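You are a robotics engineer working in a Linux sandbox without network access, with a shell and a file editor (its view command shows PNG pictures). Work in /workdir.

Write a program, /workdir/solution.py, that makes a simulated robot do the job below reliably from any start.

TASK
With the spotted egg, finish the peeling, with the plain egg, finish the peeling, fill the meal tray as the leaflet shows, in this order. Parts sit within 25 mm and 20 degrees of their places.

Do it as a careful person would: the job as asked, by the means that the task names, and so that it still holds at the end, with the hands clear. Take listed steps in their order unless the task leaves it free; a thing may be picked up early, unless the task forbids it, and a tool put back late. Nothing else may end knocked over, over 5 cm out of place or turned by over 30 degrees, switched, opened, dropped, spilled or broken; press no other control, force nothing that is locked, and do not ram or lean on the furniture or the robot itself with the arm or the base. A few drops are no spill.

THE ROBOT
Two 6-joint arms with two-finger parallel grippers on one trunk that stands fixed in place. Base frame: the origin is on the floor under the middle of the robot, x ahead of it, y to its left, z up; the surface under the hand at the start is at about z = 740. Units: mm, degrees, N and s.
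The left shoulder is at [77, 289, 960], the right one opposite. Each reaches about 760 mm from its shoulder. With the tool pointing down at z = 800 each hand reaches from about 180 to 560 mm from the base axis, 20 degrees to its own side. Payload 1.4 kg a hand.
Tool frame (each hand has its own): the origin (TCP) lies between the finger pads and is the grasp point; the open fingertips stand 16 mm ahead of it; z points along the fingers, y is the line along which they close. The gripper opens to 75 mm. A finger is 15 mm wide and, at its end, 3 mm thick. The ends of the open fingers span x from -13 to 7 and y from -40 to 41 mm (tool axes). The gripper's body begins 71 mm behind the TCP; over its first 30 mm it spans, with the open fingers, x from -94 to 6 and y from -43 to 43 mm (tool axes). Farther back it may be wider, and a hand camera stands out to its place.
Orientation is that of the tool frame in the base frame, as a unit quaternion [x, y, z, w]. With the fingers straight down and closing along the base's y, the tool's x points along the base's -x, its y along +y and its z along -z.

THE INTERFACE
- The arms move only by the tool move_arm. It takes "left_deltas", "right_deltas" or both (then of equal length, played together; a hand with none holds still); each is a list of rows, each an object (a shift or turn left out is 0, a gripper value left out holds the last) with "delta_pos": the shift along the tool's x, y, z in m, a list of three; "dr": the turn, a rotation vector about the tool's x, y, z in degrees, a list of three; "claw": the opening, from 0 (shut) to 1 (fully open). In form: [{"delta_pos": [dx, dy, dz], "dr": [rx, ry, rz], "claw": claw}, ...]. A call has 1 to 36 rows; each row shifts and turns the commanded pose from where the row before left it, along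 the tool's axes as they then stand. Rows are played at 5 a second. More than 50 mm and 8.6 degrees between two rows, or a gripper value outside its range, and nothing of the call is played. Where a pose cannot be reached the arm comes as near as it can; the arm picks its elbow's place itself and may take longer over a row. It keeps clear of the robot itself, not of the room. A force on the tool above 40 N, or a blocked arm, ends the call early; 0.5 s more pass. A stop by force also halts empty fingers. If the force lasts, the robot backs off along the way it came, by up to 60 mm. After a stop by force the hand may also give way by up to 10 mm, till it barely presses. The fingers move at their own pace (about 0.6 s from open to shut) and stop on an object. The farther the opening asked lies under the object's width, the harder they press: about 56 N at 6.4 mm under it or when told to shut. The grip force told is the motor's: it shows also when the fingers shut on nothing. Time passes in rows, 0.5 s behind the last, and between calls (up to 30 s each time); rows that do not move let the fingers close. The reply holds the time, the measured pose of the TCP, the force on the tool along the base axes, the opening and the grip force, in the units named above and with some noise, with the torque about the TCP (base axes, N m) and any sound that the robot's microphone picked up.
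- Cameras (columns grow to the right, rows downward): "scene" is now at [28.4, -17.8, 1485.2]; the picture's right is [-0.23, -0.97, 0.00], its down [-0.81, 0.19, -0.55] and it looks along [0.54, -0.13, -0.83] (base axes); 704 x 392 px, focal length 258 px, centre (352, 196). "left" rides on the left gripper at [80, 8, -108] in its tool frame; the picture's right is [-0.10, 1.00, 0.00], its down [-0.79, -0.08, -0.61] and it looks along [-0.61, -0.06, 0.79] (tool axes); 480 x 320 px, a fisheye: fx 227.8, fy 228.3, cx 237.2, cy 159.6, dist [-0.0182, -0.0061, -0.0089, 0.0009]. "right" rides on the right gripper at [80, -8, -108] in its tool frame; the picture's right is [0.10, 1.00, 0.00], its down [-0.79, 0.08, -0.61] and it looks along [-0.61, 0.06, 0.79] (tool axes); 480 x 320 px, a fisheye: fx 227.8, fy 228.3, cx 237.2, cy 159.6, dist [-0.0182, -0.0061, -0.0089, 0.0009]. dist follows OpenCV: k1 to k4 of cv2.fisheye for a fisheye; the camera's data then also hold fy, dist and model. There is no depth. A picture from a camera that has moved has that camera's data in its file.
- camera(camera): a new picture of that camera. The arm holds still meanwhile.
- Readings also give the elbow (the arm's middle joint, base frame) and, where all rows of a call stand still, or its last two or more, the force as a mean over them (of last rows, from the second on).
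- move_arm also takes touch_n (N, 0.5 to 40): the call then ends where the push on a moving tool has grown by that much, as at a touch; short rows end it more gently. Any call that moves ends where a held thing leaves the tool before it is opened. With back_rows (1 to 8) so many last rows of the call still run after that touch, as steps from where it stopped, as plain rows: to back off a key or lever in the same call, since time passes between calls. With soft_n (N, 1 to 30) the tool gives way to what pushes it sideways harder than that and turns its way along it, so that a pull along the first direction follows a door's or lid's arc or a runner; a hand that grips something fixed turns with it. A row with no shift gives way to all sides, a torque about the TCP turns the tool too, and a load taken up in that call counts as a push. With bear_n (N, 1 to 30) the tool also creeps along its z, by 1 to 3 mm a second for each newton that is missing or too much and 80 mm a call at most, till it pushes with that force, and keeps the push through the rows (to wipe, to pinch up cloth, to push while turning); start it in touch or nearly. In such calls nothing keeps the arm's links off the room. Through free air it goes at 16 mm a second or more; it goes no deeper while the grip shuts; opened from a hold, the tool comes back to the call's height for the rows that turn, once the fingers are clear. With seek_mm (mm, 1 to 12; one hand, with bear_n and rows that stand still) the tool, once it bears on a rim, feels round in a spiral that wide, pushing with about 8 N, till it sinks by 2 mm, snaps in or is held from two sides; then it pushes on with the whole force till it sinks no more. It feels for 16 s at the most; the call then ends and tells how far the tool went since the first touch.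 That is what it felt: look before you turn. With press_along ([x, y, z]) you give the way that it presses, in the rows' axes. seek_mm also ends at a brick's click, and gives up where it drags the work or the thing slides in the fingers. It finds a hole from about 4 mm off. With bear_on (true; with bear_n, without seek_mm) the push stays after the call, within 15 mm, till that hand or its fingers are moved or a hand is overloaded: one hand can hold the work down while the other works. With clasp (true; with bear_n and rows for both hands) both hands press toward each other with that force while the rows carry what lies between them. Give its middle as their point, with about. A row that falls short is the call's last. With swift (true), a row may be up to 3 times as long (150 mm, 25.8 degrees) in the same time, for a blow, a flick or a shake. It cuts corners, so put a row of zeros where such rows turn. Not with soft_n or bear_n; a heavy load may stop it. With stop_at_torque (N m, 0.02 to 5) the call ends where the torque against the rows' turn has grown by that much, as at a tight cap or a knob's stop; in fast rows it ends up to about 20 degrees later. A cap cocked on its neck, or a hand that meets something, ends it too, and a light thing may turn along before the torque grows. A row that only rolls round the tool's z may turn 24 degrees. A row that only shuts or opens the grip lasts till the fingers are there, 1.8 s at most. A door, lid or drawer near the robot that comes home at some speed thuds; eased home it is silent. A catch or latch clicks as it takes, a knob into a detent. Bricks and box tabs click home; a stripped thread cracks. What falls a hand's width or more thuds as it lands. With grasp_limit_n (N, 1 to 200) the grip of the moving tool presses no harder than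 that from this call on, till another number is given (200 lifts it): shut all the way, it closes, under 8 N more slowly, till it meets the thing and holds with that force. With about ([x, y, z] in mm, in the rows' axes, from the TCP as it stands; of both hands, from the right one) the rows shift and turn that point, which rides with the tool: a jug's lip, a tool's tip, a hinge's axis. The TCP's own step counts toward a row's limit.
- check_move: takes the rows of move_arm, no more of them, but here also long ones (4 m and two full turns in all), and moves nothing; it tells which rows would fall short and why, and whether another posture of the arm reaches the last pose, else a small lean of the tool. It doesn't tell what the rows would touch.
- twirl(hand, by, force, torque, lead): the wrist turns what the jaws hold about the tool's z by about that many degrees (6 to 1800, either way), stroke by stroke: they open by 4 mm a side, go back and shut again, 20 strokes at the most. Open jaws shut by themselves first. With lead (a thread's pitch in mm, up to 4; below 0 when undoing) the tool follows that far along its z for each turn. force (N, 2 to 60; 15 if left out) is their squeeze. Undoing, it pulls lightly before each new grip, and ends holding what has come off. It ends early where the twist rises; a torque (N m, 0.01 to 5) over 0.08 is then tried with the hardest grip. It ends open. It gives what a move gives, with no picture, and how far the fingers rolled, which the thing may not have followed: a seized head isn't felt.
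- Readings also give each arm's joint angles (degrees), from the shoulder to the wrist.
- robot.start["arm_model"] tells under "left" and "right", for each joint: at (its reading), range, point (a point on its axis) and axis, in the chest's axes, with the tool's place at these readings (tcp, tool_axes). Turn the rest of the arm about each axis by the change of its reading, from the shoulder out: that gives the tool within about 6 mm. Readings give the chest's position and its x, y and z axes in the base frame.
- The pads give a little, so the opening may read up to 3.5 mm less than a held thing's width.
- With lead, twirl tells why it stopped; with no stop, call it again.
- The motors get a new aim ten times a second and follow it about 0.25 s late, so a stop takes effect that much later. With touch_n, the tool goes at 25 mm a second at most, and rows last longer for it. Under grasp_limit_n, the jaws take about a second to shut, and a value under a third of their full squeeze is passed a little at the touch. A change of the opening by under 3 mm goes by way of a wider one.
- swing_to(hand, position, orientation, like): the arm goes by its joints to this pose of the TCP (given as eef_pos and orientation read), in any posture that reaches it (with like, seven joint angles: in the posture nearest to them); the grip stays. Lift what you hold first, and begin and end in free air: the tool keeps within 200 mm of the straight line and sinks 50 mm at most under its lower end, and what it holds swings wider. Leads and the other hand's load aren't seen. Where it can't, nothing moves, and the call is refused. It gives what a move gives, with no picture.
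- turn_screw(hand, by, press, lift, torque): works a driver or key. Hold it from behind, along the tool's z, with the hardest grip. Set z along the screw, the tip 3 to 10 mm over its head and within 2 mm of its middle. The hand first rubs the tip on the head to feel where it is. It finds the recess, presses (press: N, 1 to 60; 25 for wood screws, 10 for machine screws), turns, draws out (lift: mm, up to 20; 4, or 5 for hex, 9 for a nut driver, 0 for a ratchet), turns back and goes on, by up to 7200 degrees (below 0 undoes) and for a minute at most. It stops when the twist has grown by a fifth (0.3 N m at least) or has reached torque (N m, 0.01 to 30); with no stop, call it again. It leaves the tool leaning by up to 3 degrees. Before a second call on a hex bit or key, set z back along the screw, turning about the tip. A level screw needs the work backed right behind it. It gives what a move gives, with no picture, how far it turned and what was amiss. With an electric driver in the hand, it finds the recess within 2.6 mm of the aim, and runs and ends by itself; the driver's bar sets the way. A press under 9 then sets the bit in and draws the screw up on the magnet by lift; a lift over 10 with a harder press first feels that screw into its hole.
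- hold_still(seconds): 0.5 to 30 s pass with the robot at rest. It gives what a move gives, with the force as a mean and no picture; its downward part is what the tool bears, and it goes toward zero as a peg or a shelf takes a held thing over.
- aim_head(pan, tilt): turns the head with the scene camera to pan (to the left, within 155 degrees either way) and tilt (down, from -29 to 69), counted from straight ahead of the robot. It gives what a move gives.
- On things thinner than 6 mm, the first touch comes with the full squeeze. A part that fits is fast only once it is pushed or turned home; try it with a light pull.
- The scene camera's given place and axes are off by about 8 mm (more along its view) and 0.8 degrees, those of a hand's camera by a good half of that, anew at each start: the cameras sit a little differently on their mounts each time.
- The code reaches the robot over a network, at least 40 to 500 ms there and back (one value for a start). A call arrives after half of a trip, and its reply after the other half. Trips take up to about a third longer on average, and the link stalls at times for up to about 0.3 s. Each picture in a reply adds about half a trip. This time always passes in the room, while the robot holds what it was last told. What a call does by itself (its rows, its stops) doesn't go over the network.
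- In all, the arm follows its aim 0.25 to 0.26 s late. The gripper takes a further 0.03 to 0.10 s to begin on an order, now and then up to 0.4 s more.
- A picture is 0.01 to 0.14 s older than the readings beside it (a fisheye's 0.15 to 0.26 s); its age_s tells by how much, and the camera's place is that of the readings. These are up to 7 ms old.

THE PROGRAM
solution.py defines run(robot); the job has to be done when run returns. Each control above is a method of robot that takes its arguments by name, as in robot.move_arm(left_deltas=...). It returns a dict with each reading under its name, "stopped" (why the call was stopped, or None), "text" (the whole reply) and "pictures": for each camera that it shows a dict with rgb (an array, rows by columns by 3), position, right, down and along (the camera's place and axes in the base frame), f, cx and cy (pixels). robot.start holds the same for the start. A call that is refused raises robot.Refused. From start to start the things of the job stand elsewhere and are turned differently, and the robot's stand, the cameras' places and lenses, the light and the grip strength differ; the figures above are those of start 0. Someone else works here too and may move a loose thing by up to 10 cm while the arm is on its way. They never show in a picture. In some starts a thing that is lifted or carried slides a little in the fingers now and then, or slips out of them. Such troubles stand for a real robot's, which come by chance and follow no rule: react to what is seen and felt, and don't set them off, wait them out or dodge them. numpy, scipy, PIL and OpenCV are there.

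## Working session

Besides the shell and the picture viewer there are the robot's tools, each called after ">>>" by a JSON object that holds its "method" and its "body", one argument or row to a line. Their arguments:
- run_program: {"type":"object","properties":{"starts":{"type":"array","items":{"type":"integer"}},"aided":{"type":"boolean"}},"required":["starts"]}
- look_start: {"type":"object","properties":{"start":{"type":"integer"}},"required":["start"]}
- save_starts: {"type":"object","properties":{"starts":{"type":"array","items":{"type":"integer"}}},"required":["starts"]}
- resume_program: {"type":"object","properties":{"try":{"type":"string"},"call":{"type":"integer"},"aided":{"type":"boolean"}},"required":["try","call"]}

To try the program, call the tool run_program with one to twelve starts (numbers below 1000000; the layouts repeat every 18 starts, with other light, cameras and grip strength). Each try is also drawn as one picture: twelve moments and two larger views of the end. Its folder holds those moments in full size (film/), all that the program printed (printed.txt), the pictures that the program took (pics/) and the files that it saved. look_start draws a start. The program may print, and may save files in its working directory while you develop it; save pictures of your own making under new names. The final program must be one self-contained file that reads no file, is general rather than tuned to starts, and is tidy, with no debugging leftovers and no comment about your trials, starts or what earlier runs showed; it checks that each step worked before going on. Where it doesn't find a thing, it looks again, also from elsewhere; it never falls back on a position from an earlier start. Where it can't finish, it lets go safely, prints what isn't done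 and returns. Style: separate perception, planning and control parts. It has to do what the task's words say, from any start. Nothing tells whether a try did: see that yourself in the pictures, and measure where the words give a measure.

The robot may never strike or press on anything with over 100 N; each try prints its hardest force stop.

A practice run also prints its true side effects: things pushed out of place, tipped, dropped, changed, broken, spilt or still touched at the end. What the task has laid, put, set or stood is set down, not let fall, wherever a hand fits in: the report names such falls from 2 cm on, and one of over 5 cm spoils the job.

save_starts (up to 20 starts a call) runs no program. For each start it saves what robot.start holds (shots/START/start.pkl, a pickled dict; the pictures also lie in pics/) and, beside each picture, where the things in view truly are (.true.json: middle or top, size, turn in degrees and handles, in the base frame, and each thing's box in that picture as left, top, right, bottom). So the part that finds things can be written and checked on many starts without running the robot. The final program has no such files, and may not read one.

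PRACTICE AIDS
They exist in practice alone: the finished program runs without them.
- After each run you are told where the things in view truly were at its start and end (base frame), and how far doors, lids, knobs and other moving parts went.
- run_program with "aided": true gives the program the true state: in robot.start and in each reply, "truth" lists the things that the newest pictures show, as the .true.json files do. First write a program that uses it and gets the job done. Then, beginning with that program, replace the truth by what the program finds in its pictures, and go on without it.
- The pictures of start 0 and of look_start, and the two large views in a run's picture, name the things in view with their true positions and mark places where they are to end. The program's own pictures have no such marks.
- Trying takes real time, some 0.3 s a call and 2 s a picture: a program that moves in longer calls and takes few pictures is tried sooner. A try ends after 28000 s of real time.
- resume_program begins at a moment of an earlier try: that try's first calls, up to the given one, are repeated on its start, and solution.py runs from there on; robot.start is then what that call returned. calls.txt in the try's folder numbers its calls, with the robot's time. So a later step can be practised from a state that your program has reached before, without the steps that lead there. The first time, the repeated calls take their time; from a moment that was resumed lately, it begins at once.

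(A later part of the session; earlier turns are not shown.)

```bash
cd /workdir && cat src/b_perception.py | sed -n 420,670p
```

```text
    disc = norm(ground_grid(np.zeros(3), radius, FLOOR_CELL)) <= radius
    cells = (transform(inverse(table.dish.pose), points) - DISH_FLOOR[0, 0]) / FLOOR_CELL
    return sample(correlate(table.litter, disc), cells[..., 1::-1]) * FLOOR_CELL ** 2


# ---------------------------------------------------------------- the hand in its own camera

# Corners of an open finger's silhouette near its tip (tool frame): apex, inner edge, outer edge.
FINGER_EDGES = np.array([[10.7, 36.25, 20.0], [-11.0, 37.0, 4.0], [5.0, 46.9, -11.1]])


def mount_error(view, tool):
    """The step (base axes) from the camera's given pose to its true one, judged by where the
    open fingers appear; None if they can't be made out."""
    share = np.linspace(0.33, 1, 12)[:, None]
    lines = [(apex + share * (end - apex), np.tile(unit(end - apex), (12, 1)), apex + share * (other - apex))
             for apex, inner, outer in (transform(tool, FINGER_EDGES * [1, side, 1]) for side in (1, -1))
             for end, other in ((inner, outer), (outer, inner))]
    points, directions, inside = (np.vstack(column) for column in zip(*lines))
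    normals = image_normals(view, points, directions, inside)[1]
    darkness = -np.log(view.brightness + 10)
    shifts = np.stack(combinations(*[np.arange(-15, 15.1, 1.5)] * 2, np.arange(-24, 24.1, 4)), -1)
    shifts = shifts @ view.pose[:3, :3].T
    pixels = view.project(points - shifts[:, None])
    contrast = sample(darkness, pixels - 1.5 * normals) - sample(darkness, pixels + 2 * normals)
    step = np.r_[shifts[contrast.clip(-0.3, 0.3).sum(1).argmax()], 0, 0, 0]

    def finger_pixels(trial):
        return view.project(transform(view.pose @ inverse(nudged(view.pose, trial)), points))

    for reach in (2.5, 1.5):
        edges, found = find_steps(-view.brightness, np.ones_like(darkness), finger_pixels(step), normals, reach, 4)
        fit = least_squares(lambda trial: np.r_[dot(finger_pixels(trial) - edges, normals)[found], trial[3:] / 0.4],
                            step, loss='cauchy', f_scale=0.5)
        step = fit.x
    return step if np.sum(abs(fit.fun[:-3]) < 0.6) > 0.7 * len(points) else None


def hide_hand(view, tool, opening):
    """Mark what the hand's own fingers and body cover."""
    finger = np.array([[8, -0.8, 17], [8, 3, 17], [-8, -0.5, 12], [-70, 0, -36], [8, 0, -60], [8, 30, -52],
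                       [8, 33, -62]]) + opening / 2 * Y
    for side in (1, -1):
        view.hide(transform(tool, finger * [1, side, 1]))
    view.hide(transform(tool, np.stack(combinations([-94, 9], [-46, 46], [-110, -57]), -1)))


# ---------------------------------------------------------------- keeping track of the table

def share_in_view(view, thing):
    return sample(view.seen, view.project(silhouette(view, transform(thing.pose, thing.kind.outline))[0])).mean()


def shows_well(thing, tool):
    """Whether a hand's camera would show a thing from a pose; the tub's label pales at a flat angle."""
    return thing.kind is not TUB or unit(transform(tool, CAMERA_IN_TOOL[None])[0] - at(thing.pose))[2] > 0.45


def is_plausible(view, kind, fit, trust=0.0):
    """Whether a fit has the kind's outline and colour. With `trust`, from 0 to 1, less of the outline will do."""
    middle = kind.outline.mean(0)
    shrunk = transform(fit.pose, middle + (kind.outline - middle) * (0.93 if kind in HOLLOWS else 0.6))
    pixels = view.project(silhouette(view, shrunk)[0])
    seen = sample(view.seen, pixels)
    coloured = dot(sample(view.colour_of(kind), pixels), seen) > 0.5 * seen.sum()
    return (coloured and fit.visible > 0.3 and fit.agreeing > (0.5 if kind is EGG else 0.62) - 0.19 * trust
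            and (kind is not EGG or egg_match(view, fit.pose) > 0.08))


def turned_like(pose, kind, earlier):
    """Of a level pose and the same turned half round, the one nearer to an earlier pose."""
    flip = earlier is not None and kind.period > 0 and dot(pose[:3, 0], earlier[:3, 0]) < 0
    return pose @ turn(Z, 180) if flip else pose


def fit_close_up(view, table, thing, guess, doubt):
    """Fit of a thing in a hand's picture, from a guess; `doubt` is that of the view's height and tilt."""
    kind = thing.kind
    if kind is EGG:
        return fit_egg(view, table.at_rest(kind, at(guess)), thing.pose, (5, 5, doubt[0], 4, 4, 10))
    guess = level(table.at_rest(kind, at(guess)), yaw_of(turned_like(guess, kind, thing.pose)))
    tilt = doubt[1] if kind in HOLLOWS else 0.1
    return fit_outline(view, kind, guess, (15, 15, doubt[0], tilt, tilt, 8 if kind.period else 0.1),
                       (20, 12, 7, 4, 2.5, 2) if kind in HOLLOWS else (12, 7, 4, 2.5, 2))


def find_close_up(view, table, thing, doubt, reach):
    """Fit of a thing where it last was or, failing that, within reach of there; None if there is none."""
    def acceptable(fit):
        taken = any(other is not thing and other.pose is not None and thing.kind not in HOLLOWS
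                    and other.distance(at(fit.pose)[None])[0] < 0 for other in table.foods)
        trust = ramp(norm(at(fit.pose) - at(thing.pose)), 25, 12) * (thing.kind not in HOLLOWS)
        return is_plausible(view, thing.kind, fit, trust) and not taken

    def quality(fit):
        turned = abs(wrap(yaw_of(fit.pose) - yaw_of(thing.pose), thing.kind.period or 1))
        strayed = norm(at(fit.pose) - at(thing.pose))
        return fit.agreeing + 0.5 * fit.visible - 0.15 * ramp(turned, 15, 80) - 0.15 * ramp(strayed, 15, 100)

    fits = list(filter(acceptable, [fit_close_up(view, table, thing, thing.pose, doubt)]))
    if reach and not (fits and fits[0].agreeing > (0.7 if thing.kind is EGG else 0.8)):
        hits = search(view, thing.kind, at(thing.pose), reach, table.leaflet, 1 if thing.kind in HOLLOWS else 3)
        guesses = [pose for _, pose in hits]
        if thing.kind in HOLLOWS:
            guesses += [shift(at(pose)) @ attitude(thing.pose) for pose in guesses]
        fits += filter(acceptable, (fit_close_up(view, table, thing, pose, doubt) for pose in guesses))
    return max(fits, key=quality, default=None)


def levelling_step(table, thing, pose, tool):
    """The rise and the tilt of the tool that would show a thing, seen at `pose`, level and at rest."""
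    position = table.at_rest(thing.kind, at(pose))
    level_pose = level(position, yaw_of(pose)) if thing.kind in HOLLOWS else shift(position) @ attitude(pose)
    return step_between(tool, level_pose @ inverse(pose) @ tool) * [0, 0, 1, 1, 1, 0]


def note_pose(table, thing, pose):
    """Note where a thing has been seen to rest; what lies in a vessel goes along with it."""
    before, inside, position = thing.pose, table.contents(thing), table.at_rest(thing.kind, at(pose))
    thing.pose = shift(position) @ attitude(pose) if thing.kind is EGG else level(position, yaw_of(pose))
    for food in inside:
        food.pose = thing.pose @ inverse(before) @ food.pose


def push_back_leaflet(table, food):
    """Correct the leaflet's rough pose where a food, seen from close up, would lie under its edge."""
    if table.leaflet is not None:
        local = transform(inverse(table.leaflet) @ food.pose, food.kind.outline)
        table.leaflet = table.leaflet @ shift(np.max(local[abs(local[:, 1]) < LEAFLET_WIDTH / 2 - 30, 0] + 8, initial=0).clip(max=25) * X)


def fit_held(view, thing, tool):
    """Pose of a thing between the fingers, where it may have slid or swung; None if it can't be made out."""
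    view = view.moved(inverse(tool))
    swing = 12 if thing.kind.period else 3
    fit = fit_outline(view, thing.kind, inverse(tool) @ thing.pose, (1.0, 0.7, 4, 3, swing, 4), (12, 7, 4, 2.5, 2))
    return tool @ fit.pose if is_plausible(view, thing.kind, fit) else None


def hide_food(view, food):
    size = 2 * food.kind.half
    body = food.kind.outline if food.kind is not TUB else np.vstack(
        [rounded_rectangle(*size[:2], food.kind.corner, z) for z in (-size[2] / 2, size[2] / 2)])
    view.hide(transform(food.pose, body))


def gap_to(thing, position):
    """How far a position lies beside a thing, seen from above."""
    local = transform(inverse(levelled(thing.pose)), position[None])[0] * [1, 1, 0]
    return prism_distance(local, (*thing.kind.half[:2], 500), thing.kind.corner)


def without_neighbours(view, table, thing):
    """The view with the other foods near a food marked as hidden."""
    view = copy(view)
    for other in table.foods if thing.kind not in HOLLOWS else []:
        if other is not thing and other.pose is not None and norm(at(other.pose) - at(thing.pose)) < 2 * SEARCH_REACH:
            hide_food(view, other)
    return view


def inspect(view, table, tool, doubt, wanted=(), held=None):
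    """Update the things near the hand from a picture of its camera, searching widely for the wanted ones.
    Returns the things shown and the error found in the tool's height and tilt."""
    def near(things, limit):
        close = [thing for thing in things if thing.pose is not None and thing is not held
                 and (thing in wanted or gap_to(thing, at(tool)) < limit)]
        return sorted(close, key=lambda thing: (thing not in wanted, gap_to(thing, at(tool))))

    shown, corrected, gauge = [], tool, None
    for thing in near(table.vessels, 110) + near(table.foods, 140):
        alone = without_neighbours(view, table, thing)
        if thing not in wanted and share_in_view(alone, thing) < (0.35 if thing.kind in HOLLOWS else 0.62):
            continue
        gauged = gauge is not None and gap_to(gauge, at(thing.pose)) < 45
        fit = find_close_up(alone, table, thing, (0.3, 0.3) if gauged else doubt, SEARCH_REACH if thing in wanted else 40)
        distant = thing not in wanted and thing.kind not in HOLLOWS and gap_to(thing, at(tool)) > 80
        if fit is None or distant and norm(at(fit.pose) - at(thing.pose)) < 18:
            continue
        if gauge is None or thing in wanted[:1] and not gauged:
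            change = nudged(corrected, levelling_step(table, thing, fit.pose, corrected)) @ inverse(corrected)
            view, fit.pose, corrected, gauge = view.moved(change), change @ fit.pose, change @ corrected, thing
        note_pose(table, thing, fit.pose)
        if thing.kind not in HOLLOWS:
            push_back_leaflet(table, thing)
        shown.append(thing)
    if all(egg in shown for egg in table.eggs):
        tell_eggs_apart(view, table)
    if table.dish in shown:
        note_litter(view, table)
    return shown, step_between(tool, corrected)


def tell_eggs_apart(view, table):
    """Give the eggs, both in view, each other's pose if the plain one has the more spots."""
    spotted, plain = table.eggs
    if spottiness(view, plain.pose) > spottiness(view, spotted.pose) + 0.025:
        spotted.pose, plain.pose = plain.pose, spotted.pose


def colour_misfit(view, kind, pose):
    """How far the colour at a pose lies from that of the kind, for the kinds that are all orange."""
    typical = {EGG: -0.48, TEMPEH: -0.63, TANGERINE: -0.9}
    pixels = view.project(transform(pose, 0.5 * kind.outline))
    return abs(np.median(sample(view.blue, pixels)) - typical[kind]) if kind in typical else 0.0


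def find_alike(view, table, things, ruled_out):
    """Rough poses for things of one colour anywhere on the table, as far as they can be seen."""
    middle, reach = WORK_AREA.mean(0), np.ptp(WORK_AREA, axis=0) / 2
    places, costs = [], {}
    for kind in dict.fromkeys(thing.kind for thing in things):
        for score, pose in search(view, kind, np.r_[middle, TABLE_Z + kind.half[2]], reach, table.leaflet, len(things) + 2):
            position = view.on_plane(view.project(at(pose)), table.at_rest(kind, at(pose))[2])
            fit = fit_outline(view, kind, shift(position) @ attitude(pose), (8, 8, 0.1, 0.1, 0.1, 8), (4, 2.5, 2))
            if score + fit.agreeing < 0.9 or any(norm(position - other) < 36 for other in ruled_out):
                continue
            place = next((k for k, other in enumerate(places) if norm(other - position) < 36), len(places))
            if place == len(places):
                places.append(position)
            costs[kind, place] = (colour_misfit(view, kind, fit.pose) - score - 0.5 * fit.agreeing, fit.pose)
    matrix = np.full((len(things), len(places) + len(things)), 0.5)
    for row, thing in enumerate(things):
        expected = table.dish.pose if thing.pose is None and thing.kind is EGG else thing.pose
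        for place, position in enumerate(places):
            strayed = 0.5 if expected is None else ramp(norm((position - at(expected))[:2]), 0, 200)
            matrix[row, place] = costs.get((thing.kind, place), [9])[0] + 0.8 * strayed
    return {things[row]: costs[things[row].kind, place][1]
            for row, place in zip(*linear_sum_assignment(matrix)) if place < len(places)}


def survey(view, table, wanted, ruled_out=()):
    """Find the wanted things in a wide view of the table, though not at the positions ruled out,
    and return those that it shows. A pose known from close up is kept unless the thing has clearly moved."""
    if table.leaflet is None:
        table.leaflet = find_leaflet(view)
    shown = []
    for group in ([table.dish], [table.tray], [table.platter], *([food for food in table.foods if food.kind in kinds]
                  for kinds in ((ROLL,), (TUB,), (EGG, TEMPEH, TANGERINE)))):
        poses = find_alike(view, table, group, ruled_out) if set(group) & set(wanted) else {}
        for thing in (thing for thing in poses if thing in wanted):
            shown.append(thing)
            pose = tray_direction(view, poses[thing]) if thing.pose is None and thing.kind is TRAY else poses[thing]
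            if thing.pose is None or norm((at(pose) - at(thing.pose))[:2]) > 35:
                note_pose(table, thing, turned_like(pose, thing.kind, thing.pose))
    return shown
```

```bash
cd /workdir && cat src/a_geometry.py
```

```text
"""Peel two eggs in their dish, then fill the meal tray as its leaflet shows.

Units are mm, degrees, N and s. A pose is a 4 x 4 matrix in the base frame;
most functions also take stacks of poses.
"""
from contextlib import suppress
from copy import copy
from dataclasses import dataclass, replace
from functools import cached_property

import cv2
import numpy as np
from scipy.ndimage import map_coordinates
from scipy.optimize import least_squares, linear_sum_assignment
from scipy.spatial.transform import Rotation

# ======================================================================
# Geometry
# ======================================================================

X, Y, Z = np.eye(3)


def turn(axis, degrees):
    """Pose that turns about an axis through the origin."""
    vector = np.asarray(degrees, float)[..., None] * axis
    T = np.zeros(vector.shape[:-1] + (4, 4))
    R = Rotation.from_rotvec(vector.reshape(-1, 3), degrees=True).as_matrix()
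    T[..., :3, :3] = R.reshape(vector.shape[:-1] + (3, 3))
    T[..., 3, 3] = 1
    return T


def shift(offset):
    """Pose that only shifts."""
    offset = np.asarray(offset, float)
    T = np.tile(np.eye(4), offset.shape[:-1] + (1, 1))
    T[..., :3, 3] = offset
    return T


def at(T):
    """Position of a pose."""
    return T[..., :3, 3]


def attitude(T):
    """The pose without its position."""
    return shift(-at(T)) @ T


def inverse(T):
    return np.linalg.inv(T)


def transform(T, points):
    return points @ np.swapaxes(T[..., :3, :3], -1, -2) + at(T)[..., None, :]


def nudged(T, step):
    """The pose shifted by step[:3] and turned about its own origin by step[3:] (base axes)."""
    return shift(at(T) + step[..., :3]) @ turn(step[..., 3:], 1.0) @ attitude(T)


def step_between(A, B):
    """The step for which nudged(A, step) is B."""
    rotation = Rotation.from_matrix(B[:3, :3] @ A[:3, :3].T).as_rotvec(degrees=True)
    return np.r_[at(B) - at(A), rotation]


def angle_between(A, B):
    return np.degrees(np.arccos(np.clip((np.sum(A[..., :3, :3] * B[..., :3, :3], (-1, -2)) - 1) / 2, -1, 1)))


def yaw_of(T):
    return np.degrees(np.arctan2(T[..., 1, 0], T[..., 0, 0]))


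def level(position, yaw):
    """Pose of a thing that lies level."""
    return shift(position) @ turn(Z, yaw)


def levelled(T):
    """The pose without its slant."""
    return level(at(T), yaw_of(T))


def wrap(angle, period=360.0):
    return (angle + period / 2) % period - period / 2


def norm(vectors):
    return np.linalg.norm(vectors, axis=-1)


def unit(vectors):
    return vectors / (norm(vectors)[..., None] + 1e-9)


def dot(a, b):
    return np.sum(a * b, axis=-1)


def ramp(value, zero, one):
    return np.clip((value - zero) / (one - zero), 0, 1)


def combinations(*values):
    """All combinations of the values, as one flat array for each."""
    return [grid.ravel() for grid in np.meshgrid(*values, indexing='ij')]


def tool_attitude(closing, lean=0.0, tilt=0.0):
    """Fingers down and closing along the yaw `closing`; `lean` tips the hand about that
    line toward its camera, and `tilt` takes that line out of the level."""
    return turn(Z, np.asarray(closing) - 90) @ turn(X, tilt) @ turn(Y, 180 - np.asarray(lean))


def ground_grid(middle, reach, cell):
    """Points on a level grid about `middle`; rows run along x and columns along y."""
    xs, ys = (np.arange(-int(r / cell), int(r / cell) + 1) * cell for r in np.broadcast_to(reach, 2))
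    return middle + np.stack(np.meshgrid(xs, ys, [0], indexing='ij'), -1)[:, :, 0]


# ---------------------------------------------------------------- the arms

SIDE = {'left': 1, 'right': -1}
UPPER_ARM, FOREARM, WRIST_LINK, SHOULDER_OFFSET = 264.0, 252.24, 74.0, 20.0
FOREARM_KINK = 13.76
WRIST_IN_TOOL = np.array([-44.0, 0.0, -166.3])
CAMERA_IN_TOOL = np.array([80.0, 0.0, -108.0])
JOINT_LIMITS = np.array([[-140, 140], [-88, 118], [2, 175], [-88, 88], [-88, 88], [-118, 118]], float)
FULL_OPENING = 75.0
FINGERTIP = 16.0


def arm_base(hand):
    return np.array([60.0, 300.0 * SIDE[hand], 960.0])


def azimuth(hand, position):
    offset = position - arm_base(hand)
    return np.degrees(np.arctan2(offset[..., 1], offset[..., 0]))


def joints(hand, T):
    """Joint angles for a tool pose, and the length that the stretched arm would have to spare."""
    wrist = transform(T, WRIST_IN_TOOL[None])[..., 0, :] - arm_base(hand)
    swing = np.arctan2(wrist[..., 1], wrist[..., 0])
    out = np.stack([np.cos(swing), np.sin(swing), 0 * swing], -1)
    x, z = T[..., :3, 0], T[..., :3, 2]
    pitch = np.arctan2(dot(z, out), -z[..., 2])
    r = dot(wrist, out) - WRIST_LINK * np.sin(pitch) - SHOULDER_OFFSET
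    h = wrist[..., 2] + WRIST_LINK * np.cos(pitch)
    d = np.hypot(r, h)

    def corner(a, b, opposite):
        return np.degrees(np.arccos(np.clip((a * a + b * b - opposite ** 2) / (2 * a * b), -1, 1)))

    shoulder = np.degrees(np.arctan2(r, h)) - corner(UPPER_ARM, d, FOREARM)
    elbow = 180 - corner(UPPER_ARM, FOREARM, d) + FOREARM_KINK
    sideways = np.arcsin(np.clip(dot(z, np.cross(Z, out)), -1, 1))
    unrolled = -np.cos(pitch)[..., None] * out - np.sin(pitch)[..., None] * Z
    roll = np.arctan2(dot(x, np.cross(z, unrolled)), dot(x, unrolled))
    q = np.stack([np.degrees(swing), shoulder, elbow, 180 - np.degrees(pitch) - shoulder - elbow,
                  np.degrees(sideways), np.degrees(roll)], -1)
    return q, UPPER_ARM + FOREARM - d


def joint_slopes(hand, T):
    """How a tool's height and its tilt about x and y (rows) change with the arm's height and
    with each joint after the first (columns)."""
    swing, shoulder, elbow, pitch = np.radians(np.moveaxis(joints(hand, T)[0][..., :4, None], -2, 0))
    out = np.cos(swing) * X + np.sin(swing) * Y
    side, bend = np.cross(Z, out), shoulder + elbow + pitch
    wrist = transform(T, WRIST_IN_TOOL[None])[..., 0, :]
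    pivot = arm_base(hand) + SHOULDER_OFFSET * out
    points = [pivot, pivot + UPPER_ARM * np.sin(shoulder) * out, wrist - WRIST_LINK * np.sin(bend) * out, wrist, wrist]
    axes = [side, side, side, np.cos(bend) * out - np.sin(bend) * Z, T[..., :3, 2]]
    slopes = [np.concatenate([np.radians(np.cross(axis, at(T) - point)[..., 2:]), axis[..., :2]], -1)
              for axis, point in zip(axes, points)]
    return np.stack([np.broadcast_to(X, out.shape), *slopes], -1)


def reach_margin(hand, T):
    """How far a tool pose lies inside the arm's reach: the least of mm and degrees to spare."""
    q, spare = joints(hand, T)
    return np.minimum(spare, np.minimum(q - JOINT_LIMITS[:, 0], JOINT_LIMITS[:, 1] - q).min(-1))


# ---------------------------------------------------------------- the things

TABLE_Z = 740.0


def rounded_rectangle(length, width, radius, z):
    angle = np.radians(np.repeat([0, 90, 180, 270], 7) + np.tile(np.linspace(0, 90, 7), 4))
    corners = np.repeat([[1, 1], [-1, 1], [-1, -1], [1, -1]], 7, 0) * [length / 2 - radius, width / 2 - radius]
    return np.c_[corners + radius * np.c_[np.cos(angle), np.sin(angle)], np.full(len(angle), z)]


def revolved(xs, radii):
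    """Points on a body that is round about its x axis."""
    angle = np.radians(np.arange(0, 360, 12))
    return np.vstack([np.c_[np.full(len(angle), x), r * np.cos(angle), r * np.sin(angle)]
                      for x, r in zip(xs, radii)])


def ovoid(size, taper=0.0):
    angle = np.radians(np.linspace(4, 176, 21))
    return revolved(np.cos(angle), np.sin(angle) * (1 - taper * np.cos(angle))) * np.array(size) / 2


@dataclass(frozen=True, eq=False)
class Kind:
    """A sort of thing. Its frame is at its middle, with x along its length."""
    name: str
    size: tuple
    corner: float           # radius of its corners, seen from above
    edge: float             # radius of its upper and lower edges
    period: float           # turn about the vertical after which it looks the same; 0 if round
    outline: np.ndarray     # points whose silhouette has the kind's colour

    @property
    def half(self):
        return np.array(self.size, float) / 2


EGG_TAPER = 0.12
EGG = Kind('egg', (56.5, 44, 44), 22, 22, 360, ovoid((56, 43.4, 43.4), EGG_TAPER))
ROLL = Kind('roll', (118, 37, 35), 17.5, 17.5, 180,
            revolved([-58, -56, -52, -47, -41, 41, 47, 52, 56, 58], [7, 11, 15, 17.2, 18, 18, 17.2, 15, 11, 7]) * [1, 0.98, 1.05])
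TEMPEH = Kind('tempeh', (68, 44, 19), 4, 2, 180,
              np.vstack([rounded_rectangle(69 - cut, 45 - cut, 6, z)
                         for cut, z in ((4, -9.5), (0, -7), (0, 6), (4, 8.5))]))
TUB = Kind('tub', (48, 48, 29), 24, 1, 0, rounded_rectangle(33.4, 33.4, 16.7, 15))
TANGERINE = Kind('tangerine', (52, 52, 46), 26, 23, 0, ovoid((54, 54, 54)))
DISH = Kind('dish', (210, 180, 30), 36, 0, 180,
            np.vstack([rounded_rectangle(210, 180, 36, 15), rounded_rectangle(186, 156, 25, -15)]))
PLATTER = Kind('platter', (200, 300, 14), 22, 0, 180, rounded_rectangle(200, 300, 22, 7))
TRAY = Kind('tray', (280, 216, 26), 18, 0, 360, rounded_rectangle(280, 216, 18, 13))

# The hollows of each vessel: floor thickness, how far the walls slope in, corner radius,
# and for each hollow its middle x, middle y, length and width at the rim.
HOLLOWS = {DISH: (3.0, 12.0, 33.0, [(0, 0, 204, 174)]),
           PLATTER: (4.0, 4.0, 19.0, [(0, 0, 194, 294)]),
           TRAY: (3.5, 4.0, 15.0, [(-73.4, 55.7, 110.2, 80.5), (22.5, 55.7, 62.4, 80.5), (95.8, 55.7, 66.3, 80.5),
                                   (-54.4, -45.7, 148.2, 101.7), (78.8, -45.7, 99.7, 101.7)])}

# A grid just above the dish's floor (its own frame), on which loose shell is mapped.
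FLOOR_CELL = 2.0
DISH_FLOOR = ground_grid((HOLLOWS[DISH][0] + 3 - DISH.half[2]) * Z, DISH.half[:2] - 12, FLOOR_CELL)

# The leaflet's frame is at the middle of its lower edge, with x pointing behind it.
LEAFLET_WIDTH, LEAFLET_LENGTH, LEAFLET_LEAN = 420.0, 297.0, 27.0

# What the leaflet shows, in its order: thing, kind, x, y and yaw in the tray's frame.
MEAL = (('spotted egg', EGG, -98.0, 55.7, 90.0), ('plain egg', EGG, -48.8, 55.7, 90.0),
        ('first roll', ROLL, -54.4, -22.7, 0.0), ('second roll', ROLL, -54.4, -68.7, 0.0),
        ('tempeh', TEMPEH, 78.8, -45.7, 0.0), ('tub', TUB, 22.5, 55.7, 0.0),
        ('tangerine', TANGERINE, 95.8, 55.7, 0.0))

# An egg's x points to its pointed end and its z to the patch that is already peeled.
# The shell that is left is in four pieces: opposite the patch, on the blunt end, and on both flanks.
UNDERSIDE, CAP, FLANKS = 'underside', 'blunt end', 'flanks'

# The edge of that shell: degrees round from the patch, and degrees from the pointed end.
SHELL_EDGE = np.array([[-180, 52], [-92, 43], [-55, 48], [-42, 58], [-30, 72], [-38, 103], [-20, 113], [-4, 121],
                       [18, 106], [35, 102], [38, 64], [78, 53], [180, 52]], float)


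def on_egg(around, from_tip):
    """Points on an egg (its own frame) and its normals there."""
    around, from_tip = np.radians(around), np.radians(from_tip)
    sphere = np.stack([np.cos(from_tip), np.sin(from_tip) * np.sin(around), np.sin(from_tip) * np.cos(around)], -1)
    return sphere * EGG.half * (1 - EGG_TAPER * sphere[:, :1] * [0, 1, 1]), unit(sphere / EGG.half)


def is_bare(points):
    """Which points on an egg (its own frame) had no shell to begin with."""
    around = np.degrees(np.arctan2(points[:, 1], points[:, 2]))
    from_tip = np.degrees(np.arccos(np.clip(points[:, 0] / EGG.half[0], -1, 1)))
    return from_tip < np.interp(around, np.sort(SHELL_EDGE[:, 0]), SHELL_EDGE[:, 1])


def prism_distance(points, half, corner, edge=0.0):
    """Signed distance to a box with rounded upright corners and rounded upper and lower edges."""
    dx, dy = abs(points[..., 0]) - half[0] + corner, abs(points[..., 1]) - half[1] + corner
    side = np.hypot(dx.clip(0), dy.clip(0)) + np.minimum(np.maximum(dx, dy), 0) - corner + edge
    dz = abs(points[..., 2]) - half[2] + edge
    return np.hypot(side.clip(0), dz.clip(0)) + np.minimum(np.maximum(side, dz), 0) - edge


def hollow_distance(kind, points, floor=True):
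    """Signed distance to the free space inside a vessel (its own frame), which is open upward."""
    thickness, slope, corner, hollows = HOLLOWS[kind]
    inset = slope * ramp(points[..., 2], kind.half[2], thickness - kind.half[2])
    middle_z = thickness - kind.half[2] + 500 if floor else 0
    return np.min([prism_distance(points - [x, y, middle_z], (length / 2 - inset, width / 2 - inset, 500), corner - inset)
                   for x, y, length, width in hollows], 0)


@dataclass(eq=False)
class Thing:
    name: str
    kind: Kind
    pose: np.ndarray = None

    def distance(self, points, floor=True):
        """Signed distance from points to the thing's surface; of a vessel, with or without its floor."""
        local = transform(inverse(self.pose), points)
        outside = prism_distance(local, self.kind.half, self.kind.corner, self.kind.edge)
        if self.kind in HOLLOWS:
            near = outside < 40
            outside[near] = np.maximum(outside[near], -hollow_distance(self.kind, local[near], floor))
        return outside

    def covers(self, position, margin=0.0):
        """Whether a position lies over or under the thing."""
        local = transform(inverse(self.pose), position[None])[0] * [1, 1, 0]
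        return prism_distance(local, (*self.kind.half[:2], 500), self.kind.corner) < margin


class Table:
    """What stands on the table, as last seen."""

    def __init__(self):
        self.dish, self.tray, self.platter = (Thing(kind.name, kind) for kind in (DISH, TRAY, PLATTER))
        self.foods = [Thing(name, kind) for name, kind, *_ in MEAL]
        self.everything = [self.dish, self.tray, self.platter, *self.foods]
        self.leaflet = None
        self.litter = np.zeros(DISH_FLOOR.shape[:2])    # 1 where loose shell was last seen on the dish's floor

    @property
    def vessels(self):
        return [vessel for vessel in (self.dish, self.tray, self.platter) if vessel.pose is not None]

    @property
    def things(self):
        return [thing for thing in self.everything if thing.pose is not None]

    @property
    def eggs(self):
        return [food for food in self.foods if food.kind is EGG]

    def contents(self, thing):
        """The foods that lie in a thing."""
        return [food for food in self.foods if thing in self.vessels and food.pose is not None and thing.covers(at(food.pose))]

    def at_rest(self, kind, position):
        """The position with the height that a thing of this kind has when it lies there."""
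        floors = [HOLLOWS[v.kind][0] for v in self.vessels if kind not in HOLLOWS and v.covers(position)]
        return np.r_[position[:2], TABLE_Z + max(floors, default=0) + kind.half[2]]
```

```bash
cd /workdir && cat src/c_planning.py | sed -n 1,380p
```

```text
# ======================================================================
# Planning
# ======================================================================

HOVER = 55.0            # how far the hand waits and looks above a grasp or a place
RELEASE_GAP = 2.0       # room that each finger needs to let go
SLACK = 2.5             # how much less room will do for a move that is under way
PINCHED = 100.0         # a move that costs this much is too tight to begin, though one that is under way goes on
PLATFORM_EDGE, PLATFORM_TOP = 180.0, 900.0


# ---------------------------------------------------------------- clearance

def hand_model():
    """Points on the hand (tool frame): x, y, z, how it moves with the half opening, room it needs."""
    sections = ((16, (-6, 0, 6), 3, 0), (10, (-9, 7), 4.5, 0), (4, (-13, -3, 7), 6, 0), (-3, (-18, 7), 8, 0),
                (-11, (-24, -8, 7), 10, 1), (-30, (-48, -20, 7), 17, 2), (-52, (-92, -64, -36, -14, 7), 27, 4))
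    fingers = [(x, side * y, z, side, room) for z, xs, thickness, room in sections
               for x in xs for y in (0, thickness) for side in (1, -1)]
    body = [(x, y, z, 0, 5) for x in (-94, -60, -27, 6) for y in (-43, 0, 43) for z in (-60, -100)]
    camera_and_wrist = [(90, 0, -121, 0, 28), (45, 0, -110, 0, 22), (-44, 0, -166, 0, 60)]
    return np.array(fingers + body + camera_and_wrist, float)


HAND = hand_model()
FINGERTIPS = HAND[HAND[:, 2] >= 10]


def hand_points(model, tools, openings):
    return transform(tools, model[:, :3] + np.multiply.outer(np.divide(openings, 2), model[:, 3])[..., None] * Y)


def distance_to_things(things, points):
    """Distance to the nearest of the things. A food makes way for a light push, so reaching into one counts for less."""
    distance = np.full(points.shape[:-1], 99.0)
    for thing in things:
        radius = np.hypot(*thing.kind.half[:2])
        near = (abs(points - at(thing.pose)) < np.array([radius, radius, thing.kind.half[2]]) + 75).all(-1)
        gap = thing.distance(points[near])
        distance[near] = np.minimum(distance[near], gap if thing.kind in HOLLOWS else gap - gap.clip(-6, 0) * 5 / 6)
    return distance


def distance_to_room(table, points, top=True):
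    """Distance to the robot's platform, the leaflet and the table top."""
    distance = np.maximum(points[..., 0] - PLATFORM_EDGE, points[..., 2] - PLATFORM_TOP)
    if top:
        distance = np.minimum(distance, points[..., 2] - TABLE_Z)
    if table.leaflet is not None:
        local = transform(inverse(table.leaflet @ turn(Y, LEAFLET_LEAN)), points)
        outside = np.maximum(np.maximum(-local[..., 0], abs(local[..., 1]) - LEAFLET_WIDTH / 2), local[..., 2] - LEAFLET_LENGTH)
        distance = np.minimum(distance, outside - 8)
    return distance


def others(table, thing):
    return [other for other in table.things if other is not thing]


def hand_clearance(table, things, tools, openings, model=HAND):
    points = hand_points(model, tools, openings)
    return (np.minimum(distance_to_things(things, points), distance_to_room(table, points)) - model[:, 4]).min(-1)


def ring_round(kind, height):
    """Points round a food (its own frame) at a height above its underside."""
    inset = kind.edge - np.sqrt(kind.edge ** 2 - max(kind.edge - height, 0) ** 2)
    ring = rounded_rectangle(*(2 * (kind.half[:2] - inset)), kind.corner - inset, height - kind.half[2])
    return along_loop(ring, 11.0)[0]


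def side_room(table, thing, poses):
    """Room beside a food that lies at each of these poses."""
    ring = np.vstack([ring_round(thing.kind, height) for height in (8, thing.kind.half[2] + 2)])
    points = transform(levelled(poses), ring)
    things = others(table, thing)
    room = distance_to_things([other for other in things if other.kind not in HOLLOWS], points)
    for vessel in (other for other in things if other.kind in HOLLOWS):
        room = np.minimum(room, vessel.distance(points, floor=False))
    return room.min(-1)


def lifted(tools, height=HOVER):
    return shift(height * Z) @ tools


def raised(tools, height=HOVER):
    """The poses higher up in the plane of the fingers, in which the open hand comes and goes."""
    closing = tools[..., :3, 1]
    up = Z - closing * closing[..., 2:]
    return shift(height * up / up[..., 2:].clip(0.3)) @ tools


def shortfall(value, plenty, least, slack=0.0):
    """A cost that is 0 from `plenty` on and grows to 1 at `least`. Below that it is pinched for a `slack`, then endless."""
    cost = ramp(value, plenty, least) ** 2 + (value < least) * PINCHED * (1 + least - value)
    return np.where(value < least - slack, np.inf, cost)


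def nearness(tools, pose):
    """1 for tool poses that lie over or under a pose and are turned like it, falling to 0 for others."""
    return ramp(norm((at(tools) - at(pose))[..., :2]), 80, 10) * ramp(angle_between(tools, pose), 40, 0)


def habit_cost(arm, tools):
    """Cost for leaving the pose that the arm has, and for going back to one where it met a setback."""
    return 1.5 * (1 - nearness(tools, arm.pose)) + sum(2.5 * nearness(tools, pose) for pose in arm.shunned)


def posture_cost(arm, tools):
    """Cost of working at these poses: for slanting, and for coming near the end of the arm's reach."""
    lean, tilt = np.degrees(np.arcsin(tools[..., 2, :2].clip(-1, 1))).T * [[-1], [1]]
    margin = arm.reach_margin(tools, lifted, raised)
    return ((lean - 5) / 35) ** 2 + (tilt / 25) ** 2 + 3 * shortfall(margin, 18, 2, 1.5) + habit_cost(arm, tools)


def crowding_cost(table, thing, tools, widths, gaps, least):
    """Cost for the want of room when the hand comes down to these poses with its fingers
    `gaps` away from a thing, and closes on it."""
    around = others(table, thing)
    room = np.minimum(hand_clearance(table, around, tools, widths + 2 * gaps),
                      hand_clearance(table, around, tools, widths + gaps / 2, FINGERTIPS))
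    free = room >= least - SLACK
    for height in (12, 30):
        room[free] = np.minimum(room[free], hand_clearance(table, around, raised(tools[free], height), (widths + 2 * gaps)[free]))
    return 4 * shortfall(room, 7, least, SLACK)


# ---------------------------------------------------------------- grasps

@dataclass
class Grasps:
    """Ways of gripping one thing; each field has one entry for each way."""
    tool: np.ndarray
    width: np.ndarray
    gap: np.ndarray
    cost: np.ndarray

    def __getitem__(self, which):
        return Grasps(*(field[which] for field in vars(self).values()))

    def __add__(self, other):
        return Grasps(*map(np.concatenate, zip(vars(self).values(), vars(other).values())))


def width_along(kind, directions):
    """What the fingers must span to close on a food along these directions (its own frame)."""
    if kind in (EGG, TANGERINE):
        return norm(directions * kind.size)
    dx, dy, dz = abs(directions).T
    if kind is TUB:
        return kind.size[1] + 10 * dz
    square = np.hypot(dy, dz)
    return (kind.size[1] + 13 * dx) / square + (kind is TEMPEH) * kind.size[2] * dz


def either_way(*values):
    return sorted({0, *values, *np.negative(values)})


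def tools_at(thing, closing, lean, tilt, overlap, offset=0.0, height=0.0):
    """Tool poses whose fingertips reach `overlap` past a point of a thing, and the widths that they span.
    The point lies `offset` along the thing and `height` above its middle."""
    frame = levelled(thing.pose)
    tools = (frame @ shift(np.outer(offset, X) + np.outer(height, Z)) @ tool_attitude(closing, lean, tilt)
             @ shift(np.outer(overlap - FINGERTIP, Z) + np.outer(np.clip(overlap / 5, 0, 3), X)))
    return tools, width_along(thing.kind, (inverse(frame) @ tools)[:, :3, 1])


def with_gaps(tools, widths, costs):
    """Grasps with a generous and with a tight gap between the open fingers and the thing."""
    gaps = np.minimum(9, (FULL_OPENING - 2 - widths) / 2)
    grasps = Grasps(tools, widths, gaps, costs) + Grasps(tools, widths, np.minimum(gaps, 4.5), costs + 1)
    return grasps[grasps.gap > 4]


def grasps_for(thing, far=False):
    """Candidate grasps for carrying a food. Those for a `far` one reach farther, and will do for a short way."""
    kind = thing.kind
    closings = np.arange(0, 360, 15) if kind.period in (0, 360) else [90, 270]
    leans = np.r_[np.arange(-31, 48, 6), 50, 53] if not far else np.r_[np.arange(-31, 42, 6), np.arange(44, 54, 1.5)]
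    tilts = either_way(*{TEMPEH: (), TUB: (10, 20) if far else ()}.get(kind, (10, 20, 28)))
    heights = kind.half[2] - np.array([6.5, 4]) if kind in (TEMPEH, TUB) else [0]
    offsets = either_way(*{ROLL: (12, 24, 34, 42), TEMPEH: (10, 20)}.get(kind, ()))
    offsets = [offset for offset in offsets if far or abs(offset) < 0.21 * kind.size[0]]
    closing, lean, tilt, overlap, offset, height = combinations(closings, leans, tilts, [10, 6], offsets, heights)
    tools, widths = tools_at(thing, closing, lean, tilt, overlap, offset, height)
    lengthwise = abs(dot(tools[:, :3, 1], thing.pose[:3, 0])) * (kind.period > 0)
    grasps = with_gaps(tools, widths, 40 * lengthwise ** 2 * (1 - lengthwise ** 2) + (offset / 22) ** 2
                       + ((10 - overlap) / 6) ** 2 + (height - heights[0]) / 3)
    return grasps + scoops_for(thing) if far and kind is ROLL else grasps


def scoops_for(roll):
    """Grasps of a far roll with the hand on its side, and the lower finger just above the floor."""
    closing, lean, tilt, offset = combinations(np.add.outer([90, 270], either_way(10)).ravel(), np.arange(-37, 44, 5),
                                               np.outer([-1, 1], [37, 42, 47, 52, 56]).ravel(), either_way(12, 24, 34))
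    tools, widths = tools_at(roll, closing, lean, tilt, np.ones(len(lean)), offset, np.zeros(len(lean)))
    gaps = np.full(len(lean), 5.0)
    lowest = hand_points(FINGERTIPS, tools, widths + 2 * gaps)[..., 2].min(-1)
    tools = shift(np.outer(at(roll.pose)[2] - ROLL.half[2] + 1.5 - lowest, Z)) @ tools
    return Grasps(tools, widths, gaps, (offset / 18) ** 2 + (wrap(closing, 90) / 8) ** 2)


def is_scoop(tool):
    return abs(tool[2, 1]) > 0.55


def gripped(thing, tool):
    """The pose of a thing in the tool's frame, once the closing fingers have squared and centred it."""
    skew = wrap(yaw_of(tool @ turn(Z, 90)) - 90 - yaw_of(thing.pose), 180) * (thing.kind.period == 180)
    hold = inverse(nudged(tool, np.r_[0, 0, 0, -skew * Z])) @ thing.pose
    return shift(-at(hold) * Y) @ hold


def is_close(A, B, looks):
    """Whether what a hand sees from one pose still holds at another; after some looks, less will do."""
    return norm(at(A) - at(B)) < 18 + 6 * looks and angle_between(A, B) < 14 + 3 * looks


def feasible_grasps(table, arm, thing, grasps, batch=250):
    """Those grasps that the arm can take, with their whole cost, in batches from the cheapest on."""
    fingertips = hand_points(np.array([[0, 4, FINGERTIP, 1], [0, -4, FINGERTIP, -1]]), grasps.tool, grasps.width)
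    costs = grasps.cost + posture_cost(arm, grasps.tool) + litter_at(table, fingertips, 16).sum(-1) / 50
    grasps = replace(grasps, cost=costs)[np.argsort(costs)[:np.isfinite(costs).sum()]]
    for first in range(0, len(grasps.cost), batch):
        some = grasps[first:first + batch]
        least = some.cost[0]
        some.cost = some.cost + crowding_cost(table, thing, some.tool, some.width, some.gap, 1.0)
        clear = hand_clearance(table, [thing], some.tool, some.width + 2 * some.gap) > 0
        yield least, some[np.isfinite(some.cost) & clear]


# ---------------------------------------------------------------- places

@dataclass
class Places:
    """Poses in which a thing may be laid down, and what each costs."""
    pose: np.ndarray
    cost: np.ndarray
    play: float = RELEASE_GAP   # room that the hand needs there on each side


def with_slants(kind, poses, costs, fine=False):
    """Places at these level poses, with the slants at which a kind may be let go; if `fine`, with more of them."""
    rolls = {EGG: np.arange(-180, 180, 12), ROLL: either_way(8, 15), TANGERINE: either_way(12), TEMPEH: either_way(7)}
    pitches = {EGG: either_way(9), TANGERINE: either_way(12)}.get(kind, either_way(4, 8) if fine else [0])
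    which, roll, pitch = combinations(np.flatnonzero(np.isfinite(costs)), rolls.get(kind, [0]), pitches)
    per_roll, per_pitch = {EGG: (0, 1 / 9), TANGERINE: (1 / 12, 1 / 9), ROLL: (1 / 12, 1 / 4)}.get(kind, (1 / 6, 1 / 4))
    return Places(poses[which] @ turn(Y, pitch) @ turn(X, roll), costs[which] + (per_roll * roll) ** 2 + (per_pitch * pitch) ** 2)


def places_near(table, thing, target, hand, fine=False):
    """The target and those poses near it that will do as well; unless `fine`, only a few of them."""
    kind = thing.kind
    yaws = np.arange(0, 360, 15) if not kind.period else np.add.outer(np.arange(0, 360, kind.period), either_way(4, 8)).ravel()
    inward = np.outer([6, 12], unit((arm_base(hand) - at(target)) * [1, 1, 0]))
    moves = np.vstack([inward, transform(attitude(target), np.stack(combinations(*[either_way(2.5, 5, 8)] * 2, [0]), -1))])
    move, yaw = combinations(np.arange(len(moves)), yaws)
    poses = shift(moves[move]) @ target @ turn(Z, yaw)
    twins = [replace(food, pose=meal_place(table, food)) for food in others(table, thing) if food.kind is kind]
    left_for_twin = distance_to_things(twins, transform(poses, ring_round(kind, kind.half[2]))).min(-1)
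    costs = ((norm(moves[move]) / 9) ** 2 + (wrap(yaw, kind.period or 15) / 7) ** 2
             + 3 * shortfall(side_room(table, thing, poses), 4, -1, SLACK) + 4 * ramp(left_for_twin, 10, 0) ** 2)
    aside = costs.reshape(len(moves), -1)[len(inward):]
    aside[aside.argsort(0).argsort(0) >= (25 if fine else 1)] = np.inf
    return with_slants(kind, poses, costs, fine)


def meal_place(table, thing):
    """Where the leaflet puts a food."""
    x, y, yaw = next(row[2:] for row in MEAL if row[0] == thing.name)
    pose = table.tray.pose @ level([x, y, 0], yaw)
    return level(table.at_rest(thing.kind, at(pose)), yaw_of(pose))


def is_served(table, food, distance, angle):
    """Whether a food lies in its compartment, and within a distance and an angle of the leaflet's place."""
    if food.pose is None or table.tray.pose is None:
        return False
    place = meal_place(table, food)
    turned = wrap(yaw_of(food.pose) - yaw_of(place), 180) * (food.kind.period > 0)
    foot = transform(inverse(table.tray.pose) @ levelled(food.pose), ring_round(food.kind, 8))
    return norm(at(food.pose) - at(place)) < distance and abs(turned) < angle and hollow_distance(TRAY, foot, False).max() < 4


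def release_opening(table, thing, tool, width):
    """How wide the fingers may open to let go without pushing what stands beside them."""
    openings = np.minimum(width + 2 * np.arange(RELEASE_GAP, 8), FULL_OPENING)
    room = hand_clearance(table, others(table, thing), np.stack([tool] * len(openings)), openings)
    return openings[room >= min(1.5, room[0] - 0.3)].max()


@dataclass
class Move:
    """A way for one arm to grip a thing and to lay it down."""
    arm: object
    grasp: Grasps
    place: np.ndarray       # the tool's pose when the thing is down
    cost: float


def best_place(table, arm, thing, grasps, places, bound=np.inf):
    """The cheapest move with one of these grasps to one of these places, if it costs less than `bound`."""
    move = None
    for some in np.array_split(np.argsort(grasps.cost), 1 + len(grasps.cost) * len(places.cost) // 30000):
        grasp, place = combinations(some, np.arange(len(places.cost)))
        holds = inverse(thing.pose) @ grasps.tool
        cost = grasps.cost[grasp] + places.cost[place]
        worthwhile = (cost < bound) & (dot(places.pose[place, 2, :3], holds[grasp, :3, 2]) < -0.45)
        grasp, place, cost = grasp[worthwhile], place[worthwhile], cost[worthwhile]
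        tools = places.pose[place] @ holds[grasp]
        cost = cost + posture_cost(arm, tools)
        for batch in np.array_split(np.argsort(cost), 1 + len(cost) // 300):
            batch = batch[cost[batch] < bound]
            if not len(batch):
                break
            total = cost[batch] + crowding_cost(table, thing, tools[batch], grasps.width[grasp[batch]], places.play, -1.0)
            if total.min() < bound:
                best = batch[total.argmin()]
                move, bound = Move(arm, grasps[grasp[best]], tools[best], total.min()), total.min() - 0.2
    return move


def plan_move(table, arm, thing, grasps, places, bound=np.inf):
    """The cheapest move of a thing from where it lies to one of the places, or None."""
    move = None
    for least, some in feasible_grasps(table, arm, thing, grasps):
        if not len(places.cost) or least + places.cost.min() >= bound:
            break
        move = best_place(table, arm, thing, some, places, bound) or move
        bound = bound if move is None else move.cost - 0.3
    return move


def cheapest(arms, plan):
    """The cheapest of the moves that plan(arm, bound) gives, or None."""
    best = None
    for arm in arms:
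        best = plan(arm, PINCHED if best is None else best.cost) or best
    return best


def free_places(table, thing, positions, yaws, cost_of, most=120):
    """The cheapest level poses among these at which a food can lie by itself outside the tray, and their costs."""
    positions = np.array([table.at_rest(thing.kind, position) for position in positions.reshape(-1, 3)
                          if not table.tray.covers(position) and (thing.kind is EGG or not table.dish.covers(position))])
    which, yaw = combinations(np.arange(len(positions)), yaws)
    poses = level(positions[which], yaw)
    around = distance_to_room(table, transform(poses, ring_round(thing.kind, 8)), top=False).min(-1)
    cost = 3 * shortfall(np.minimum(side_room(table, thing, poses), around), 35, 4)
    poses, cost = poses[np.isfinite(cost)], cost[np.isfinite(cost)]
    cost = cost + cost_of(poses)
    keep = np.argsort(cost)[:min(most, np.isfinite(cost).sum())]
    return poses[keep], cost[keep]


def relay_places(table, arms, thing, target):
    """Free places at which one of the arms could grip a thing in the way that its target calls for."""
    grasps = grasps_for(thing)
    lowest = (hand_points(HAND, grasps.tool, grasps.width + 18)[..., 2] - HAND[:, 4]).min(-1)
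    grasps = grasps[lowest > at(thing.pose)[2] - thing.kind.half[2] + 1.5]
    last = cheapest(arms, lambda arm, bound: best_place(
        table, arm, thing, grasps, places_near(table, thing, target, arm.hand), bound))
    if last is None:
        return None
    hold = inverse(levelled(thing.pose)) @ last.grasp.tool

    def cost_of(poses):
        cost = posture_cost(last.arm, poses @ hold) + norm(at(poses) - at(thing.pose)) / 150
        cost[norm((at(poses) - arm_base(last.arm.hand))[:, :2]) > 520] += 3
        some = np.argsort(cost)[:1500]
        crowding = np.full(len(cost), np.inf)
        crowding[some] = crowding_cost(table, thing, poses[some] @ hold, np.full(len(some), last.grasp.width), 9.0, 1.0)
        return cost + crowding

    positions = ground_grid(np.array([470.0, -60, 0]), (190, 450), 35)
    return with_slants(thing.kind, *free_places(table, thing, positions, yaw_of(thing.pose) + np.arange(0, 360, 20), cost_of))
```

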